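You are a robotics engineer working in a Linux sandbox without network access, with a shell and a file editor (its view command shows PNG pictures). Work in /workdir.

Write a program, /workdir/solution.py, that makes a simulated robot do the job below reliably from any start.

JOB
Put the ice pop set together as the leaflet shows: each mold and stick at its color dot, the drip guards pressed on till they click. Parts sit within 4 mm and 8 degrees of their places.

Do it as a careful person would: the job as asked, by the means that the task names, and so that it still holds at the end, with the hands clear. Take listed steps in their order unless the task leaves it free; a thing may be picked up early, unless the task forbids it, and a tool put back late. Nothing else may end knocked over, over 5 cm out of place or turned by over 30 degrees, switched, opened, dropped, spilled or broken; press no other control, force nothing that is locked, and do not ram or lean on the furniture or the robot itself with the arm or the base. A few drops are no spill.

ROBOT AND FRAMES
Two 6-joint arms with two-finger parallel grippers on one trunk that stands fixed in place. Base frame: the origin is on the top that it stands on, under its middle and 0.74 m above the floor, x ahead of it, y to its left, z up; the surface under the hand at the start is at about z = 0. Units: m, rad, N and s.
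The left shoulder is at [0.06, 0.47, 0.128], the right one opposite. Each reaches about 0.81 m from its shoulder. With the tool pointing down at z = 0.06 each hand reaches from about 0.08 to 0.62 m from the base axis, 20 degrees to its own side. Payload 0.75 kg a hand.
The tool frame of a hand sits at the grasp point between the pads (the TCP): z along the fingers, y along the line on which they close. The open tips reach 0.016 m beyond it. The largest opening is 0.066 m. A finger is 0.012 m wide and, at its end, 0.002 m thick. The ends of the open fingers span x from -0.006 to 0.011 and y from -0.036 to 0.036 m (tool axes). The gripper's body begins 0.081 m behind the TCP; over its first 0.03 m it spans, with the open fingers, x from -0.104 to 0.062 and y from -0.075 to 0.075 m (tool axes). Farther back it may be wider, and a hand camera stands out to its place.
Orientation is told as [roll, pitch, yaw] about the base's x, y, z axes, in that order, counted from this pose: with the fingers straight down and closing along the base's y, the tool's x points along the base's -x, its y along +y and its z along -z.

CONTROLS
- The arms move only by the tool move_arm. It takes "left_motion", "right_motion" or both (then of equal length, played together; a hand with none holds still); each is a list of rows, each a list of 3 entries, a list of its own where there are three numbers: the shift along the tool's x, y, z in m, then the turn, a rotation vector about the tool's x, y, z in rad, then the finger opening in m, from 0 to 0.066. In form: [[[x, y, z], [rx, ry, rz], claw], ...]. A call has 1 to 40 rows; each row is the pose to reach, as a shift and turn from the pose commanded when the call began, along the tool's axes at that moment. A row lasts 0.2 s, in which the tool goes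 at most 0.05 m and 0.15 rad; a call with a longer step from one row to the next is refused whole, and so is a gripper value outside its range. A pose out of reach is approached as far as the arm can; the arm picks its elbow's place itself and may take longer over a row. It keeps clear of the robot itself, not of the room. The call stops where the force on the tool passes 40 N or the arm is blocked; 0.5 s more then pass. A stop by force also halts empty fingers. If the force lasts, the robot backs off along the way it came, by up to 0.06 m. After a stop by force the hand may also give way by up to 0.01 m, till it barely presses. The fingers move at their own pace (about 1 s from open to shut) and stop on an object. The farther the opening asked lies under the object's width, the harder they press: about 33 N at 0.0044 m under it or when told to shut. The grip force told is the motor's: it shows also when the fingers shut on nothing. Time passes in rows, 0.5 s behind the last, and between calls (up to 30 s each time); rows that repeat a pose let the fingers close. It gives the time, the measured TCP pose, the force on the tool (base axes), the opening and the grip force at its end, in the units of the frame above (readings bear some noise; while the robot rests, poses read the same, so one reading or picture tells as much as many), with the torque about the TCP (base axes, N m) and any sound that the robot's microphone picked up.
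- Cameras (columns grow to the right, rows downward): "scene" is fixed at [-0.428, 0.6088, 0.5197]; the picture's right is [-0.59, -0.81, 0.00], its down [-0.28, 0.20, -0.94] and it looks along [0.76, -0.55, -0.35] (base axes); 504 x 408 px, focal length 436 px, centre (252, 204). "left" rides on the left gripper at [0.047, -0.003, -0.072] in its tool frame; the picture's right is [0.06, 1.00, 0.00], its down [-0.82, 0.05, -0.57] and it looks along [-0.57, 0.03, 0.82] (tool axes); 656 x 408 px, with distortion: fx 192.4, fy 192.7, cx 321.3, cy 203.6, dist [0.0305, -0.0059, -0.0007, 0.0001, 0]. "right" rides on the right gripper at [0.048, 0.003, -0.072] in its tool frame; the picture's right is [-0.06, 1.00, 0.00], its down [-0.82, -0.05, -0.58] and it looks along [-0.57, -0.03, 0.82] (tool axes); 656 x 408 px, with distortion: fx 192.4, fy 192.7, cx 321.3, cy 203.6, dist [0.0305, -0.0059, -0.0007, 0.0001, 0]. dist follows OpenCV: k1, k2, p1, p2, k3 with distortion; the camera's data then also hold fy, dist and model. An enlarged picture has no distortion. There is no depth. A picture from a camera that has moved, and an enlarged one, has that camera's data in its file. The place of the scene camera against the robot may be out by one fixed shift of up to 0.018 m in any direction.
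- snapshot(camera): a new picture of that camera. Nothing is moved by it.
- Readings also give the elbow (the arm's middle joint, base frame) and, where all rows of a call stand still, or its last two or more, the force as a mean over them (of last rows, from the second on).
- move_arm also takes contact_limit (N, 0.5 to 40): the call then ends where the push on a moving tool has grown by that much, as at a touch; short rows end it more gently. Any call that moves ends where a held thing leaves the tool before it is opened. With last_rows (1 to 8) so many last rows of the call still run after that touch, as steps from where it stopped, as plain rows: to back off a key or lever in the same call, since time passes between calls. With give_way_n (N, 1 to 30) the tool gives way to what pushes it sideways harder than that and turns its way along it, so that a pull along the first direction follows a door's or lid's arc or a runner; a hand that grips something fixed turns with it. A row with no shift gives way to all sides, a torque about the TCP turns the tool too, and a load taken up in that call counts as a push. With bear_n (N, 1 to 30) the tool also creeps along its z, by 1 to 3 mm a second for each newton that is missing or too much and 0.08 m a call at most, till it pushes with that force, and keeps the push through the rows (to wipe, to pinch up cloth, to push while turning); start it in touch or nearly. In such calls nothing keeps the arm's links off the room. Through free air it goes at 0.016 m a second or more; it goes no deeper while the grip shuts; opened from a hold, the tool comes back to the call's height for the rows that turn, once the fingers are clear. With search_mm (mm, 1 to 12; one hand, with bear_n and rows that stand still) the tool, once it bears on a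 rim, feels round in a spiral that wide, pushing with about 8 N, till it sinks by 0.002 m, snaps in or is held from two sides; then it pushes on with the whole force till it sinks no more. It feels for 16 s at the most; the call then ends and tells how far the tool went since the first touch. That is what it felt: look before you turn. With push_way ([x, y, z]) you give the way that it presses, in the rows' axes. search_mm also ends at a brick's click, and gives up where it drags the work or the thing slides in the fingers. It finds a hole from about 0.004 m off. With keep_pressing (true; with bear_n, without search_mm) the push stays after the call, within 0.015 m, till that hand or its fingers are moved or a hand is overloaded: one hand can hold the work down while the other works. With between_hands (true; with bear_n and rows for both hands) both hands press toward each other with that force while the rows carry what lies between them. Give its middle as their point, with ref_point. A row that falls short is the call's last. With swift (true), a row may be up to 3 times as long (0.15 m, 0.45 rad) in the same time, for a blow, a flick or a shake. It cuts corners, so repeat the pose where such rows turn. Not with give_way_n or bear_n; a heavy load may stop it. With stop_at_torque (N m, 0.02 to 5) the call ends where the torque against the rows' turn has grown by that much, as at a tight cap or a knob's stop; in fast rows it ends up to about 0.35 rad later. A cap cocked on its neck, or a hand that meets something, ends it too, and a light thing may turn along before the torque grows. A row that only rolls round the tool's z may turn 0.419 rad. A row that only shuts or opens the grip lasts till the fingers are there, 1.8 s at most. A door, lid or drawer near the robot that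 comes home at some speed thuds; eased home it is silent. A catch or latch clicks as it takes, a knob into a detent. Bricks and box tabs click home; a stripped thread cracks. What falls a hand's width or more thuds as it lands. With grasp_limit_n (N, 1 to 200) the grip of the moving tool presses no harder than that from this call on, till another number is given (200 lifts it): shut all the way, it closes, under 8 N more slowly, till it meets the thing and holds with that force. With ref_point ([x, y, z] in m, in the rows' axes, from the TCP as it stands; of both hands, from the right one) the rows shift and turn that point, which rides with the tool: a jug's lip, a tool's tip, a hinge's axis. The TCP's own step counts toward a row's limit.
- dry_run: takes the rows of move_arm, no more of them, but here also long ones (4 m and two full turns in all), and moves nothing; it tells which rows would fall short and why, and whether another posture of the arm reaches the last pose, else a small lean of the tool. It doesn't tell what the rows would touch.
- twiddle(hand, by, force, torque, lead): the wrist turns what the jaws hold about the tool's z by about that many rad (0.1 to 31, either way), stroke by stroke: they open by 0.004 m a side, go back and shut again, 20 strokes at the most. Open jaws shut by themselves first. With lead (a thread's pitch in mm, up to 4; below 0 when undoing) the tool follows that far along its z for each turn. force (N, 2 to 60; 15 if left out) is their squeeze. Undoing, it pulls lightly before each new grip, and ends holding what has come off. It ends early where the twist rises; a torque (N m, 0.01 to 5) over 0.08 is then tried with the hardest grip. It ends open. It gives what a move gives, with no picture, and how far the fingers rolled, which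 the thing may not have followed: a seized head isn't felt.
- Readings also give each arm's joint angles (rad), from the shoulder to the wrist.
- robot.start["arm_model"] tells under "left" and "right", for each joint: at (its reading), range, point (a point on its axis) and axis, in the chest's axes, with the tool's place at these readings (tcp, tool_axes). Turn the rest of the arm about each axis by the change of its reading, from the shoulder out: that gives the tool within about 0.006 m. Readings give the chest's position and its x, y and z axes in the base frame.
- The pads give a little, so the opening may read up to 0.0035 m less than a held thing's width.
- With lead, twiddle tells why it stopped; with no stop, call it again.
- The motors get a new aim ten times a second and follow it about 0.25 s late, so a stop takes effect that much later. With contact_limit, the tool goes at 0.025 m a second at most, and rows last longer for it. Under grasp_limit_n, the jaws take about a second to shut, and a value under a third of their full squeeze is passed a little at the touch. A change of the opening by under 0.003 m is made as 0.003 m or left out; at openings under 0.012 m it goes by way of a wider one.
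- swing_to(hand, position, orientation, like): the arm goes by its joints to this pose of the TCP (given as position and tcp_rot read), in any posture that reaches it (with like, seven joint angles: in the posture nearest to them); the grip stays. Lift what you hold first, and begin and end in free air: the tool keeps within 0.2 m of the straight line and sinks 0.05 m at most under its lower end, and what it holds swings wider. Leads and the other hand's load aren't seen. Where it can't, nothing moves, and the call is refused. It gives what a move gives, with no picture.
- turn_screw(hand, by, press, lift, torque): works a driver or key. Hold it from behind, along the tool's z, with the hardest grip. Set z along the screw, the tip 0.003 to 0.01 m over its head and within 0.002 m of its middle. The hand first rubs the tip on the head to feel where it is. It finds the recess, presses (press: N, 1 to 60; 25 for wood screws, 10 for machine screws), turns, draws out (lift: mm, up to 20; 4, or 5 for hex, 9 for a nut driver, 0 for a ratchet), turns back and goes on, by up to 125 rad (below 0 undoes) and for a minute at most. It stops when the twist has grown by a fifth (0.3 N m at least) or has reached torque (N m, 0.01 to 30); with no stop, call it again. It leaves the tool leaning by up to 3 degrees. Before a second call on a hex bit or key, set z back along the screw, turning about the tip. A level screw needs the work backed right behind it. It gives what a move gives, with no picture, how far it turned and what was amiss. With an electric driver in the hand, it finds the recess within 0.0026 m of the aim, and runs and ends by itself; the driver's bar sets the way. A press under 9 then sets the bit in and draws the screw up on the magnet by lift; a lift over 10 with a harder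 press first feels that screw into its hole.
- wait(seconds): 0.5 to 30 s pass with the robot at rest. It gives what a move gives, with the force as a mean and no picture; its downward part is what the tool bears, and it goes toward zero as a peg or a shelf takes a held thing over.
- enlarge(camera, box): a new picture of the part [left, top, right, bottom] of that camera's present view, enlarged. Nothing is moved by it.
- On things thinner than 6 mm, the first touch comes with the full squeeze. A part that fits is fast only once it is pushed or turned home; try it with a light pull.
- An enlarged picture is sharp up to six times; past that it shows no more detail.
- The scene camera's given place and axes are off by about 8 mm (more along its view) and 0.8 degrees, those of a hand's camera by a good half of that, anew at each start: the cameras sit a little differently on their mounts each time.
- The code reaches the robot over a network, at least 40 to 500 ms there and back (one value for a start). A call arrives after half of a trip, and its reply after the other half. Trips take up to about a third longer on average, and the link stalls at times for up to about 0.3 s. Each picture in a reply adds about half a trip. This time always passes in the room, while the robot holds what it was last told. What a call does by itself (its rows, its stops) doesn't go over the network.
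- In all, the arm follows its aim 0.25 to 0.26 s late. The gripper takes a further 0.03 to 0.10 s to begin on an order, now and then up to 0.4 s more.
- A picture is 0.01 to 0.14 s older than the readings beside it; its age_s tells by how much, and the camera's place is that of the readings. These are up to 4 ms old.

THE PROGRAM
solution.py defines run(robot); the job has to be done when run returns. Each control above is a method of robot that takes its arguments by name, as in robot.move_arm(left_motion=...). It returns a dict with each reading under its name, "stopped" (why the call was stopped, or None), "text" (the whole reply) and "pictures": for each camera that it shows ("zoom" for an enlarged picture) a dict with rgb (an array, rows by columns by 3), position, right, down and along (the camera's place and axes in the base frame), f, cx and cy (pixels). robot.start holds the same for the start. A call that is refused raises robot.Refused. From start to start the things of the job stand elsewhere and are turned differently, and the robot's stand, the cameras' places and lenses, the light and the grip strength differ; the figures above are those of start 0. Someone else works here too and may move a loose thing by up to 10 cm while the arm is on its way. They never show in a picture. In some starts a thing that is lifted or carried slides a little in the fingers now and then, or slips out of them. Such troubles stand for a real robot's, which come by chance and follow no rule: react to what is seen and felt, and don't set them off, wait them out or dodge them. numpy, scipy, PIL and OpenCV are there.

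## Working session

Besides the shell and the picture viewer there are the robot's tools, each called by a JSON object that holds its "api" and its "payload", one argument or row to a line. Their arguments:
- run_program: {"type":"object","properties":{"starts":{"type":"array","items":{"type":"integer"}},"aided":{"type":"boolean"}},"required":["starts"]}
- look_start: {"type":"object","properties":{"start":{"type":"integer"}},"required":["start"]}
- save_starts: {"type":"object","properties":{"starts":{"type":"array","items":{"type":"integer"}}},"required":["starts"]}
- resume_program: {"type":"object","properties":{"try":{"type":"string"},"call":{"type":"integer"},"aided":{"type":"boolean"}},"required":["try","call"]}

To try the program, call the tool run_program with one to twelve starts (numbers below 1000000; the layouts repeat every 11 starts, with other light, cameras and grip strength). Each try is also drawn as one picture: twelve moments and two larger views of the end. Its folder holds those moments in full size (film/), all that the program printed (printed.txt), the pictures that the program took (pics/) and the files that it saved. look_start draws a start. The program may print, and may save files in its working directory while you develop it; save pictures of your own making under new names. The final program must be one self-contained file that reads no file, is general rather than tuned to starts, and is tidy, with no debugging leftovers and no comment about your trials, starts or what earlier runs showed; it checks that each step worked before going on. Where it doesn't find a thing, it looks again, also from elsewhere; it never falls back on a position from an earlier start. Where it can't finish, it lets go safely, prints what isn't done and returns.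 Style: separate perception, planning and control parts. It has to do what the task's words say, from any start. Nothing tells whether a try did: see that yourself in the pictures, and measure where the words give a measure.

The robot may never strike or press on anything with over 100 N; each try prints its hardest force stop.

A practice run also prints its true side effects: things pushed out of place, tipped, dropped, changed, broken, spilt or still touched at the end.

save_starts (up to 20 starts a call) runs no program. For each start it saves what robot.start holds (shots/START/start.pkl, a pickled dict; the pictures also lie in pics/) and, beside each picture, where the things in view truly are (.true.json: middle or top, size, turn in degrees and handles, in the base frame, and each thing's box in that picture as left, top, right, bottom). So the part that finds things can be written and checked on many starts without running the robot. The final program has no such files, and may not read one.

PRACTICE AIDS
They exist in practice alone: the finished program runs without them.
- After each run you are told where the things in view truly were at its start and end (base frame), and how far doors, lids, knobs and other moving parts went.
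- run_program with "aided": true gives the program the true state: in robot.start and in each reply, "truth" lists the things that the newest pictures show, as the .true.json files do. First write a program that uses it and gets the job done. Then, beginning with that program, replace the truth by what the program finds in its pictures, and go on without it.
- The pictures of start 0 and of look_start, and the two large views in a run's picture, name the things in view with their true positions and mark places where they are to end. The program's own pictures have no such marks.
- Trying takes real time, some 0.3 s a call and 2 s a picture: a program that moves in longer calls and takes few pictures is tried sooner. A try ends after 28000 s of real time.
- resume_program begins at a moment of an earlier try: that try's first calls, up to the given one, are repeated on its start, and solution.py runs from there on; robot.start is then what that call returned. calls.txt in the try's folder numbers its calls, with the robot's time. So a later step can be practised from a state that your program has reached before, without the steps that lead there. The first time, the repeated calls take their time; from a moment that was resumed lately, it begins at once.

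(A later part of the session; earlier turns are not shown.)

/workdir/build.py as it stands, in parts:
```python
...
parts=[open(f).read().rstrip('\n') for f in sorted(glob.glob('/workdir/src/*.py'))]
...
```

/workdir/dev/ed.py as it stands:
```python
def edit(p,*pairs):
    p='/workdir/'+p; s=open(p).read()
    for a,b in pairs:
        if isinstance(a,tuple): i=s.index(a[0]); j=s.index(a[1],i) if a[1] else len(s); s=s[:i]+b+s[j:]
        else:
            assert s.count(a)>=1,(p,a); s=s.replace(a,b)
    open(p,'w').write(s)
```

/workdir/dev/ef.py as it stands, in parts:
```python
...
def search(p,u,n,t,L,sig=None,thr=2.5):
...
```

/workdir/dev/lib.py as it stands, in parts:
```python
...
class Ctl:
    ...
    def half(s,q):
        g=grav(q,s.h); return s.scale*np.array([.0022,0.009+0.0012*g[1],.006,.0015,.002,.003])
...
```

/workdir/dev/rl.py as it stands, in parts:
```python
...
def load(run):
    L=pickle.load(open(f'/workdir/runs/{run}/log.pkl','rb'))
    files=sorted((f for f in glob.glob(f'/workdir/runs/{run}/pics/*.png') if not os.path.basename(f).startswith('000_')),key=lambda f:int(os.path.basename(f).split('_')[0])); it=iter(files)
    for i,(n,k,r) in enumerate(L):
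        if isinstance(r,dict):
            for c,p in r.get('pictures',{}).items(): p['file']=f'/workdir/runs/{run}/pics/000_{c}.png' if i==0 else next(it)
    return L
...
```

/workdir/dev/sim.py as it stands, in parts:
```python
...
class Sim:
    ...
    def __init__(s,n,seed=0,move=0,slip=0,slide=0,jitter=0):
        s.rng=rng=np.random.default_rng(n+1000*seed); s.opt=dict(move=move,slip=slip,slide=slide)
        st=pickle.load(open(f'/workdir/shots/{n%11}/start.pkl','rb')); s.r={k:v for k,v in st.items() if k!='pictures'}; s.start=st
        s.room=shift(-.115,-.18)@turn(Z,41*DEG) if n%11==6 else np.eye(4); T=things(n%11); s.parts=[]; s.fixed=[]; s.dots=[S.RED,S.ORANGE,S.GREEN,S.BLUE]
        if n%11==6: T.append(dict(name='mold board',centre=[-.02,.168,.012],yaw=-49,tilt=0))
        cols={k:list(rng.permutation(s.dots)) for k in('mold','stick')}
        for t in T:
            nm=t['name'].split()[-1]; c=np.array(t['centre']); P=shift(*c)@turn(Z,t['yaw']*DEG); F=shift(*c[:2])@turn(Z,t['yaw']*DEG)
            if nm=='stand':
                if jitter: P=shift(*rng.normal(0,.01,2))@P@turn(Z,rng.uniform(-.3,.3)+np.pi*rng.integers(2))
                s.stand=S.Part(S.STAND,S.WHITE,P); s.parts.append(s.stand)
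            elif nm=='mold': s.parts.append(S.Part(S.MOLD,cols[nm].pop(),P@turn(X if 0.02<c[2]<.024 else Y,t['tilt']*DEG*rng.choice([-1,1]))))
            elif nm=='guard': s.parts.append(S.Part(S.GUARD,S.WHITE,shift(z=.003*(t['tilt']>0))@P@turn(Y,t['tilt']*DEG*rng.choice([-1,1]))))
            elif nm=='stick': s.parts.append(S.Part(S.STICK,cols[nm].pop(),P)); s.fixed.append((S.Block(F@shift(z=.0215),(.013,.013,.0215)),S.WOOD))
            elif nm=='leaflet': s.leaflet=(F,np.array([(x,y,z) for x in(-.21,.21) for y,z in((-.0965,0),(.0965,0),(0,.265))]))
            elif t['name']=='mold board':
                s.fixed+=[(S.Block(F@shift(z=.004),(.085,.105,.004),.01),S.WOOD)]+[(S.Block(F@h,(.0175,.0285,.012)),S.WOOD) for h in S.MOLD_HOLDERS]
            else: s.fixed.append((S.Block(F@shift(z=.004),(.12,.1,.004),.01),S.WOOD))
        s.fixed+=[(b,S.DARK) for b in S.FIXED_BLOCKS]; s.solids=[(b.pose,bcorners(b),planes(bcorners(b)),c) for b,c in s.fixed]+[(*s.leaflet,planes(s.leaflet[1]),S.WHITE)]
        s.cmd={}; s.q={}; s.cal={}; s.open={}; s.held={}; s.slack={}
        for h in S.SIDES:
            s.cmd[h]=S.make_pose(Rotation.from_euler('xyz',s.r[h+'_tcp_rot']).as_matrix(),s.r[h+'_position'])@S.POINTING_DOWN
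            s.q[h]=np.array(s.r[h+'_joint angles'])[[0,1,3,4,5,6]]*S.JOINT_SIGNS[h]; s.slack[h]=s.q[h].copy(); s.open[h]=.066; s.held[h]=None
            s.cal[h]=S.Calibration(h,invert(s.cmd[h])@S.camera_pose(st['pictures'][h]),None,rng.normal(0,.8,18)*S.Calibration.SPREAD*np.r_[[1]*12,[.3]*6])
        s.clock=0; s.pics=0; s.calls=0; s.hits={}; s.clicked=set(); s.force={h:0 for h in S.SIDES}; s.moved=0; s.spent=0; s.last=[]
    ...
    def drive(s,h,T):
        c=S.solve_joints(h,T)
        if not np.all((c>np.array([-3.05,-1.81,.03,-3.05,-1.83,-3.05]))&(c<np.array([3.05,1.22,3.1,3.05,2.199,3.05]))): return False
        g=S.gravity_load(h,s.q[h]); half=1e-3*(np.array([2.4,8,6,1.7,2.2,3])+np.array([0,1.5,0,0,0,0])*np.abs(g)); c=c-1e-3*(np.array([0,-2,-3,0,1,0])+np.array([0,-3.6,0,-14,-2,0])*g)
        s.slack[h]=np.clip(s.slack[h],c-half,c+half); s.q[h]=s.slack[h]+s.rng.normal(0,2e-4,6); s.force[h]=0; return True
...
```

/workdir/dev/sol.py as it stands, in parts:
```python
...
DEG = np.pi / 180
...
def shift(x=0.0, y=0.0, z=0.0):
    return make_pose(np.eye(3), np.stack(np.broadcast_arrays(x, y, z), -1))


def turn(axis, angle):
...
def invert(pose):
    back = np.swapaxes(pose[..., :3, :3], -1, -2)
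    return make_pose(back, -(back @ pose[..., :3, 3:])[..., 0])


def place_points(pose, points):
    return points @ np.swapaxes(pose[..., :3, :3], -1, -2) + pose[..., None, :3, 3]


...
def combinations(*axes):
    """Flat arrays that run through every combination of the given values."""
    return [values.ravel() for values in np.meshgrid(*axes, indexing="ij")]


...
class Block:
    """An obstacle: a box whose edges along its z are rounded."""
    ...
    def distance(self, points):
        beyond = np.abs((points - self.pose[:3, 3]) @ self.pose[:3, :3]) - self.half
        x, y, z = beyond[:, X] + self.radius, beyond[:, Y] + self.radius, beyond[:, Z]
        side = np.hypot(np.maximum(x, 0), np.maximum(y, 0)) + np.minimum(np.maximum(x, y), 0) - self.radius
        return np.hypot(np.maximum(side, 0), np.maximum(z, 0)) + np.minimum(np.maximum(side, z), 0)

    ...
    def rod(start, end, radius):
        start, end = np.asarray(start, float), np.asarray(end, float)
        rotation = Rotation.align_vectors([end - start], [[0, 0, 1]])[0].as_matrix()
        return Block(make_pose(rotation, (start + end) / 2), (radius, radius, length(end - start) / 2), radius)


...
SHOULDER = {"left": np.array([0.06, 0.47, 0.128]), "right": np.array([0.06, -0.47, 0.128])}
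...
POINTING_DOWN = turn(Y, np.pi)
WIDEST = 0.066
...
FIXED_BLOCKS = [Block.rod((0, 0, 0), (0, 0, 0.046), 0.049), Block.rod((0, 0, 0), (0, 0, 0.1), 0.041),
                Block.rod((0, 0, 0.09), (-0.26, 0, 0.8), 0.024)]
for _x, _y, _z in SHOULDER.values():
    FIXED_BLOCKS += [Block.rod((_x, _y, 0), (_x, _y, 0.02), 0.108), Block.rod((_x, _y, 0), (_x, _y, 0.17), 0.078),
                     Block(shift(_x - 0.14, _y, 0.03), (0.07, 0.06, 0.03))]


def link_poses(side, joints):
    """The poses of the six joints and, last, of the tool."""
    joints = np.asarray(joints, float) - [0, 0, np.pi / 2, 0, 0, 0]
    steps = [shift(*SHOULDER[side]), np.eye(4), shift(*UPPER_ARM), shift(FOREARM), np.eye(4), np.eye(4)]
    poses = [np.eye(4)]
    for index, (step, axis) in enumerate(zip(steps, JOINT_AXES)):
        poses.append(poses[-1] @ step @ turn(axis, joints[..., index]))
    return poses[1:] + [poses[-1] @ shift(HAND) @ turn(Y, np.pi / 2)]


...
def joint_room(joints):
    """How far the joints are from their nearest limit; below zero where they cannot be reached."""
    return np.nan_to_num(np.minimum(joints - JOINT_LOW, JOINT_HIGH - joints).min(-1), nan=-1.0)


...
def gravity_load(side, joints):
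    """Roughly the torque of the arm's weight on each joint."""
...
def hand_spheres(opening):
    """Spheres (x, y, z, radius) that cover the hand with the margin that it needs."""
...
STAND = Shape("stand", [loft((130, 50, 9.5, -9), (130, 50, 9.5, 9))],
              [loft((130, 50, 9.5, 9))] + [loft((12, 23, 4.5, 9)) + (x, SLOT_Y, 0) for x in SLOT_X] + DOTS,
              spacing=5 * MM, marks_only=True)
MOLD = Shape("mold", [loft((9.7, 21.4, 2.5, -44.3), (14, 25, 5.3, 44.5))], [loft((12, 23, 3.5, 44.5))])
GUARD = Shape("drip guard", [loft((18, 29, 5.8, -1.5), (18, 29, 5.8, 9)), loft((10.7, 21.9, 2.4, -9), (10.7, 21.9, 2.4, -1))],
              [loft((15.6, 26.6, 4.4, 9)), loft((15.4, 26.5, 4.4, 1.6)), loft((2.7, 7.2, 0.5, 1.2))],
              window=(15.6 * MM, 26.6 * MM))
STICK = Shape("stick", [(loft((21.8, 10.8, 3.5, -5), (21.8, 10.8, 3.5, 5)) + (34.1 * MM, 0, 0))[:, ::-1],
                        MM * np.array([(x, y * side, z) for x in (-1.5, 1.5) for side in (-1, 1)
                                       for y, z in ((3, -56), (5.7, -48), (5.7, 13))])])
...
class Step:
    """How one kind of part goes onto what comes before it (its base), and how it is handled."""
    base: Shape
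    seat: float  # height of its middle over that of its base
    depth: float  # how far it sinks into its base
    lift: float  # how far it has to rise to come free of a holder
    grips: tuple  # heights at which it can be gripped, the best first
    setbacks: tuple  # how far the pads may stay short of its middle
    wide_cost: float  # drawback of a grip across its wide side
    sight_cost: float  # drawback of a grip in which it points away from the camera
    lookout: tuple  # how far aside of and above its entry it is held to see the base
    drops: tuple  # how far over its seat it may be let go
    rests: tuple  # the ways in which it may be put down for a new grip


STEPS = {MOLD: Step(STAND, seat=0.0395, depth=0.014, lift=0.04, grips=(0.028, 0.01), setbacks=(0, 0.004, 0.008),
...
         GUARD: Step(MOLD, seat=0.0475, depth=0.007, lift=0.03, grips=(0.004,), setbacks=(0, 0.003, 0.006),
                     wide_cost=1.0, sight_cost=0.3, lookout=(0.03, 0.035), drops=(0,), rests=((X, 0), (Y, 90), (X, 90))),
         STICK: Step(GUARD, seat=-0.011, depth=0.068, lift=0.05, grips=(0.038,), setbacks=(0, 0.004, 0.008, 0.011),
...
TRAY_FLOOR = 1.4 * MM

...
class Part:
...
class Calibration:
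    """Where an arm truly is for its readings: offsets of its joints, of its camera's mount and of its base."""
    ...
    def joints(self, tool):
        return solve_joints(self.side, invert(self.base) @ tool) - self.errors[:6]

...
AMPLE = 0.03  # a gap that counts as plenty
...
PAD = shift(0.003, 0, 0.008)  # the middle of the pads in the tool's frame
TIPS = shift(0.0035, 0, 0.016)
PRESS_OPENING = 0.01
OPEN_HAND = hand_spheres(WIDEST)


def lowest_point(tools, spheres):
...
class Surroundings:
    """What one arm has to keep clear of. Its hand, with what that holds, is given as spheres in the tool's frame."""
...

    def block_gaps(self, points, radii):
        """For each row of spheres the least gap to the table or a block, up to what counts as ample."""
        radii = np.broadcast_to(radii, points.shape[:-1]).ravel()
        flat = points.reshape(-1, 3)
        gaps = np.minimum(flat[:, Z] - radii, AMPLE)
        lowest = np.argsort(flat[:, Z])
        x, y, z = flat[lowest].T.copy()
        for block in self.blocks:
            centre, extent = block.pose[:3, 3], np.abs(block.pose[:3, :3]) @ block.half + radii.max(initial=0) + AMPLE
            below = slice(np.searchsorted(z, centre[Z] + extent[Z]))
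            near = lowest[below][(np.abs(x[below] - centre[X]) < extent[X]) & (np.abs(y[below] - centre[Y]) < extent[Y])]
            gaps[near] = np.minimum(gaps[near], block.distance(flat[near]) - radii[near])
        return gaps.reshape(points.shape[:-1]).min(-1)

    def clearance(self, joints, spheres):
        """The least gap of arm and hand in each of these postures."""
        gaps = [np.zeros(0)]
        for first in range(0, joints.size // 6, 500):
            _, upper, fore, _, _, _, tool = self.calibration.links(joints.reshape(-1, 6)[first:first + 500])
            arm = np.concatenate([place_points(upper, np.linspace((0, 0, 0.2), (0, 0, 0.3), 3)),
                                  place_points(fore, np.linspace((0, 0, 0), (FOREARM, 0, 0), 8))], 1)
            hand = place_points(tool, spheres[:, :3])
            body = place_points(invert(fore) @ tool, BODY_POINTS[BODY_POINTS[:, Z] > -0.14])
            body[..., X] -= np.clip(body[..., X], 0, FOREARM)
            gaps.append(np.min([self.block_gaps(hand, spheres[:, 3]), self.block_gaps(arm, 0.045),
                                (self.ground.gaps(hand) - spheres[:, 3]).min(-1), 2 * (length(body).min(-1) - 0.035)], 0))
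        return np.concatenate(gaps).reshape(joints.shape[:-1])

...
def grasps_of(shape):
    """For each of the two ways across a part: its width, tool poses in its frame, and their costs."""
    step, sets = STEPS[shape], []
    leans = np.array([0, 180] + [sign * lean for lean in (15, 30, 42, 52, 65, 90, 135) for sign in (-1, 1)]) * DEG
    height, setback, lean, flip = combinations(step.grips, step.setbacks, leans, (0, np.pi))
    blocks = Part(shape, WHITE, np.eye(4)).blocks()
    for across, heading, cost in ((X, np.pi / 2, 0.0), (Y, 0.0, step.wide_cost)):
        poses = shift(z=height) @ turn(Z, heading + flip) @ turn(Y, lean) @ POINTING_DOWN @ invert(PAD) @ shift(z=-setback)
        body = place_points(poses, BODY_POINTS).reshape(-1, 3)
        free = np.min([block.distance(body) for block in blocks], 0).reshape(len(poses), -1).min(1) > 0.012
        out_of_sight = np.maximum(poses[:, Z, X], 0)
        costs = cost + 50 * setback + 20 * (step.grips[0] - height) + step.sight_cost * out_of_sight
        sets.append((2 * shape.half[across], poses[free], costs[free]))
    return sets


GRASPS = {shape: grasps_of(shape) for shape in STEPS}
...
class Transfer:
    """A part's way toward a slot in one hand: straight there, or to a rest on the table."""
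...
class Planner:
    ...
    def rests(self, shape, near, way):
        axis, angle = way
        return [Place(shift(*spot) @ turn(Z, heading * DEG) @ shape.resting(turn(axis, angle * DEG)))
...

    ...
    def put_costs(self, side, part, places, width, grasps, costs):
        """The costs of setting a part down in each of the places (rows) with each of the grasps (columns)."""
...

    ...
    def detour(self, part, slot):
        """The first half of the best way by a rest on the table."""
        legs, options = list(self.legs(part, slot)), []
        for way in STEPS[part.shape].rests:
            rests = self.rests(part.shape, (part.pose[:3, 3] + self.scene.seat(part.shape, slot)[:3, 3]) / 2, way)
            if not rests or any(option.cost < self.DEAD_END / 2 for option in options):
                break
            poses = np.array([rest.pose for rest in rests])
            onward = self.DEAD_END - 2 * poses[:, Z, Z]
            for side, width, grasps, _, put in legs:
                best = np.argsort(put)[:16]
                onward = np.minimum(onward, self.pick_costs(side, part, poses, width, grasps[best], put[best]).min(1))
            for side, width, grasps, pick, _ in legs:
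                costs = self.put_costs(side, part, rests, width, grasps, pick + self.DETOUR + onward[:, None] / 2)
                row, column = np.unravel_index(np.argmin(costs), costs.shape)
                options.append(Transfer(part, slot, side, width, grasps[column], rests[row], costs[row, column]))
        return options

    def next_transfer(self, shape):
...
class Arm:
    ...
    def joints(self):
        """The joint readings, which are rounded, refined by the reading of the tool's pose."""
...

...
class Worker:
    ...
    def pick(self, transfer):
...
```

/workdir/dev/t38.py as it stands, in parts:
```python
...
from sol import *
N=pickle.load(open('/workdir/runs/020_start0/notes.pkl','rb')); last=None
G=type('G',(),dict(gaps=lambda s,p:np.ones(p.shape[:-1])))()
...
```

```bash
cd /workdir/dev; python - <<'E'
from ed import edit
edit('src/b_robot.py',(('for _x, _y, _z in SHOULDER','def link_poses'),'''for _x, _y, _z in SHOULDER.values():
    FIXED_BLOCKS += [Block.rod((_x, _y, 0), (_x, _y, height), radius) for height, radius in ((0.012, 0.108), (0.08, 0.074), (0.17, 0.062))]
    FIXED_BLOCKS += [Block(shift(_x - 0.14, _y, 0.03), (0.07, 0.06, 0.03))]
# The robot itself keeps its hands, as if they were wide open, this far from its feet.
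KEEP_OUT = [Block.rod((x, y, -0.1), (x, y, 0.09), 0.112) for x, y, _ in SHOULDER.values()] + FIXED_BLOCKS[:3]


'''))
edit('src/f_planning.py',('''    def block_gaps(self, points, radii):
''','''    def block_gaps(self, points, radii, blocks=None):
'''),('''        gaps = np.minimum(flat[:, Z] - radii, AMPLE)
''','''        gaps = np.minimum(flat[:, Z] - radii, AMPLE) if blocks is None else np.full(len(flat), AMPLE)
'''),('        for block in self.blocks:\n            centre','        for block in blocks or self.blocks:\n            centre'),
('''self.block_gaps(arm, 0.045),
''','''self.block_gaps(arm, 0.045),
                                2 * self.block_gaps(place_points(tool, OPEN_FINGERS), 0.0, KEEP_OUT),
'''),
('''OPEN_HAND = hand_spheres(WIDEST)
''','''OPEN_HAND = hand_spheres(WIDEST)
OPEN_FINGERS = OPEN_HAND[(OPEN_HAND[:, Z] > -0.1) & (np.abs(OPEN_HAND[:, Y]) > 0.034), :3]
'''),
('''    height, setback, lean, flip = combinations(step.grips, step.setbacks, leans, (0, np.pi))
''','''    height, aside, setback, lean, flip = combinations(step.grips, step.asides, step.setbacks, leans, (0, np.pi))
'''),
('''        poses = shift(z=height) @ turn(Z, heading + flip) @ turn(Y, lean) @ POINTING_DOWN @ invert(PAD) @ shift(z=-setback)
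''','''        poses = (turn(Z, heading + flip) @ shift(aside * shape.half[1 - across], 0, height) @ turn(Y, lean)
                 @ POINTING_DOWN @ invert(PAD) @ shift(z=-setback))
'''),('cost + 50 * setback + 20','cost + np.abs(aside) + 50 * setback + 20'),
('''            for side, width, grasps, pick, _ in legs:
                costs = self.put_costs(side, part, rests, width, grasps, pick + self.DETOUR + onward[:, None] / 2)
                row, column = np.unravel_index(np.argmin(costs), costs.shape)
                options.append(Transfer(part, slot, side, width, grasps[column], rests[row], costs[row, column]))
''','''            for side, width, grasps, pick, _ in legs:
                best = np.argsort(pick)[:40]
                costs = self.put_costs(side, part, rests, width, grasps[best], pick[best] + self.DETOUR + onward[:, None] / 2)
                row, column = np.unravel_index(np.argmin(costs), costs.shape)
                options.append(Transfer(part, slot, side, width, grasps[best[column]], rests[row], costs[row, column]))
'''))
edit('src/c_parts.py',('''    setbacks: tuple''','''    asides: tuple  # how far off its axis it can be gripped, as a share of the way to its edge
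    setbacks: tuple'''),
(('STEPS = {','TRAY_FLOOR'),'''STEPS = {MOLD: Step(STAND, seat=0.0395, depth=0.014, lift=0.04, grips=(0.028, 0.01), asides=(0,), setbacks=(0, 0.004, 0.008),
                    wide_cost=0.3, sight_cost=0.3, lookout=(0.02, 0.035), drops=(0,), rests=((X, 0), (Y, 87.2), (X, 87.7))),
         GUARD: Step(MOLD, seat=0.0475, depth=0.007, lift=0.03, grips=(0.004,), asides=(0, -0.45, 0.45),
                     setbacks=(0, 0.003, 0.006, 0.0085, 0.011), wide_cost=1.0, sight_cost=0.3, lookout=(0.03, 0.035),
                     drops=(0,), rests=((X, 0), (Y, 90), (X, 90))),
         STICK: Step(GUARD, seat=-0.011, depth=0.068, lift=0.05, grips=(0.038,), asides=(0,), setbacks=(0, 0.004, 0.008, 0.011),
                     wide_cost=0.5, sight_cost=2.0, lookout=(0.0, 0.022), drops=(0, 0.02, 0.035), rests=((Y, 90),))}
'''))
edit('src/f_planning.py',('''        free = np.min([block.distance(body) for block in blocks], 0).reshape(len(poses), -1).min(1) > 0.012
''','''        tips = place_points(poses @ TIPS, np.outer((-0.005, 0, 0.005), (1, 0, 0))).reshape(-1, 3)
        gaps = [np.min([block.distance(points * scale) for block in blocks], 0).reshape(len(poses), -1).min(1)
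                for points, scale in ((body, 1), (tips, 1))]
        free = (gaps[0] > 0.012) & ((gaps[1] < -0.0028) | (setback < 0.004))
'''))
edit('src/f_planning.py',('''        gaps = [np.min([block.distance(points * scale) for block in blocks], 0).reshape(len(poses), -1).min(1)
                for points, scale in ((body, 1), (tips, 1))]
        free = (gaps[0] > 0.012) & ((gaps[1] < -0.0028) | (setback < 0.004))
''','''        body_gap, tip_gap = [np.min([block.distance(points) for block in blocks], 0).reshape(len(poses), -1).min(1)
                             for points in (body, tips)]
        free = (body_gap > 0.012) & ((tip_gap < -0.0028) | (setback < 0.004))
'''))
edit('dev/sim.py',("""            elif nm=='mold': s.parts.append(S.Part(S.MOLD,cols[nm].pop(),P@turn(X if 0.02<c[2]<.024 else Y,t['tilt']*DEG*rng.choice([-1,1]))))
            elif nm=='guard': s.parts.append(S.Part(S.GUARD,S.WHITE,shift(z=.003*(t['tilt']>0))@P@turn(Y,t['tilt']*DEG*rng.choice([-1,1]))))
""","""            elif nm=='mold':
                O=[P@turn(X if 0.02<c[2]<.024 and t['tilt']==88 else Y,t['tilt']*DEG*g) for g in rng.permutation([-1,1])]
                if 60<t['tilt']<85: b=[np.array(u['centre']) for u in T if ('stand' if n%11==10 else 'mold board') in u['name']][0]; O.sort(key=lambda o:o[:2,2]@(c-b)[:2])
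                s.parts.append(S.Part(S.MOLD,cols[nm].pop(),O[0]))
            elif nm=='guard':
                b=[np.array(u['centre']) for u in T if 'stick board' in u['name']][0]
                s.parts.append(S.Part(S.GUARD,S.WHITE,max((P@turn(Y if t['tilt']>25 else X,t['tilt']*DEG*g) for g in (-1,1)),key=lambda o:o[:2,2]@(c-b)[:2])))
"""),
("        g=S.gravity_load(h,s.q[h]);","        if min(b.distance(place_points(T,S.OPEN_FINGERS)).min() for b in S.KEEP_OUT[:2])<-.004: return False\n        g=S.gravity_load(h,s.q[h]);"))
E
cd ..; python build.py; cd dev; python t38.py; sed 's/020_start0/019_start0/' > /dev/null < t38.py; cat > t40.py <<'E'
import pickle,re,numpy as np
from sol import *
N=pickle.load(open('/workdir/runs/019_start0/notes.pkl','rb'))
cal=Calibration('right',np.eye(4),None); G=type('G',(),dict(gaps=lambda s,p:np.ones(p.shape[:-1])))(); A=Surroundings(cal,[],G); sp=hand_spheres(.048); sp2=sp[sp[:,2]<-.05]; last=None
for z,lean,head,roll,T,txt in N:
    m=re.search(r'\(row (\d+): ([^;]*); short by ([\d.]+)',txt); J=cal.joints(T); c=A.clearance(np.nan_to_num(J),sp2); room=joint_room(J); r=T[:,0,3]-.06
    mine=np.argmax((c<0)|(room<0)) if ((c<0)|(room<0)).any() else 38; k=int(m[1])-1 if m else 38
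    if (z,lean,head)!=last: print('\n',z,lean,head,end=': '); last=(z,lean,head)
    if 'body' in m[2]: print('%d: %.0f/%.0f'%(roll,(r[k]+float(m[3]))*1000,r[mine]*1000),end='  ')
print({s.name:[len(g[1]) for g in GRASPS[s]] for s in STEPS})
E
python t40.py
```

```text
1974 lines

 base 0: 0.02,0,0.048: 138/130b  0.02,90,0.048: 172/170b  0.06,0,0.048: 127/130b  0.1,0,0.048: 121/130b  0.1,90,0.048: 146/145b  0.16,90,0.048: 75/100-every row is in reac  0.02,90,0.01: 172/170b  
 base 22: 0.02,0,0.048: 138/130b  0.02,90,0.048: 177/170b  0.06,0,0.048: 128/130b  0.1,0,0.048: 122/130b  0.1,90,0.048: 151/145b  0.16,90,0.048: 75/100-every row is in reac  0.02,90,0.01: 177/170b  
 base 45: 0.02,0,0.048: 137/130b  0.02,90,0.048: 178/170b  0.06,0,0.048: 128/130b  0.1,0,0.048: 122/130b  0.1,90,0.048: 152/145b  0.16,90,0.048: 75/100-every row is in reac  0.02,90,0.01: 178/170b  
 base 68: 0.02,0,0.048: 137/130b  0.02,90,0.048: 171/170b  0.06,0,0.048: 126/130b  0.1,0,0.048: 119/130b  0.1,90,0.048: 144/145b  0.16,90,0.048: 75/100-every row is in reac  0.02,90,0.01: 171/170b  
 base 90: 0.02,0,0.048: 136/130b  0.02,90,0.048: 172/170b  0.06,0,0.048: 125/130b  0.1,0,0.048: 119/130b  0.1,90,0.048: 146/145b  0.16,90,0.048: 75/100-every row is in reac  0.02,90,0.01: 172/170b  
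 base 120: 0.02,0,0.048: 137/130b  0.02,90,0.048: 261/170?joint 6 at its end (1 is !  0.06,0,0.048: 124/130b  0.1,0,0.048: 119/130b  0.1,90,0.048: 261/145?joint 6 at its end (1 is !  0.16,90,0.048: 261/100?joint 6 at its end (1 is !  0.02,90,0.01: 261/170?joint 6 at its end (1 is !  
 pole 0: 0.02,0: 107/122b  0.02,90: 87/110b  0.02,-90: 121/140b  0.1,0: 71/80b  0.1,90: 54/62b  0.2,0: 34/38b  
 pole 45: 0.02,0: 99/98b  0.02,90: 98/98b  0.02,-90: 99/98b  0.1,0: 66/74b  0.1,90: 61/74b  0.2,0: 43/50b  
 pole 90: 0.02,0: 134/146b  0.02,90: 107/122b  0.02,-90: 107/122b  0.1,0: 118/146b  0.1,90: 91/104b  0.2,0: 47/50b  
 pole 135: 0.02,0: 280/116b!  0.02,90: 98/98b  0.02,-90: 97/98b  0.1,0: 280/158b!  0.1,90: 111/128b  0.2,0: 280/194b!  
 pole 160: 0.02,0: 239/128b!  0.02,90: 215/158b!  0.02,-90: 248/122b!  0.1,0: 239/152b!  0.1,90: 215/164b!  0.2,0: 239/176b!  
 0.02 0 0: -150: 162/170  -120: 172/175  -90: 172/170  -60: 174/180  -30: 164/155  0: 138/130  30: 163/155  60: 172/180  90: 172/170  120: 174/175  150: 163/170  
 0.02 25 0: -150: 257/260  -120: 219/260  -90: 220/260  -60: 219/260  -30: 196/260  0: 201/260  30: 201/260  60: 217/260  90: 220/260  120: 221/260  150: 255/260  180: 270/260  
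 0.02 25 180: -150: 136/130  -120: 147/150  -90: 149/150  -60: 150/155  -30: 140/135  0: 119/120  30: 138/135  60: 148/155  90: 149/150  120: 150/150  150: 138/130  
 0.02 35 90: -150: 180/165  -120: 176/175  -90: 185/180  -60: 176/170  -30: 157/150  0: 167/135  30: 160/165  60: 177/175  90: 186/180  
 0.02 35 270: -90: 181/180  -60: 174/175  -30: 162/165  0: 164/135  30: 156/150  60: 174/170  90: 181/180  120: 174/175  150: 182/165  180: 150/175  
 0.02 50 180: -150: 130/130  -120: 142/140  -90: 144/145  -60: 145/145  -30: 137/260  0: 115/260  30: 135/260  60: 143/145  90: 146/145  120: 144/140  150: 132/130  
 0.06 0 0: -90: 164/165  0: 127/130  90: 165/165  {'mold': [186, 190], 'drip guard': [468, 468], 'stick': [118, 112]}
```

```bash
cd /workdir; ls; wc -l src/*.py
```

```text
build.py
dev
pics
runs
shots
solution.py
src
start0
summ.py
   125 src/a_geometry.py
   105 src/b_robot.py
   175 src/c_parts.py
   367 src/d_perception.py
    72 src/e_calibration.py
   166 src/e_scene.py
   345 src/f_planning.py
   223 src/h_control.py
   380 src/j_job.py
  1958 total
```

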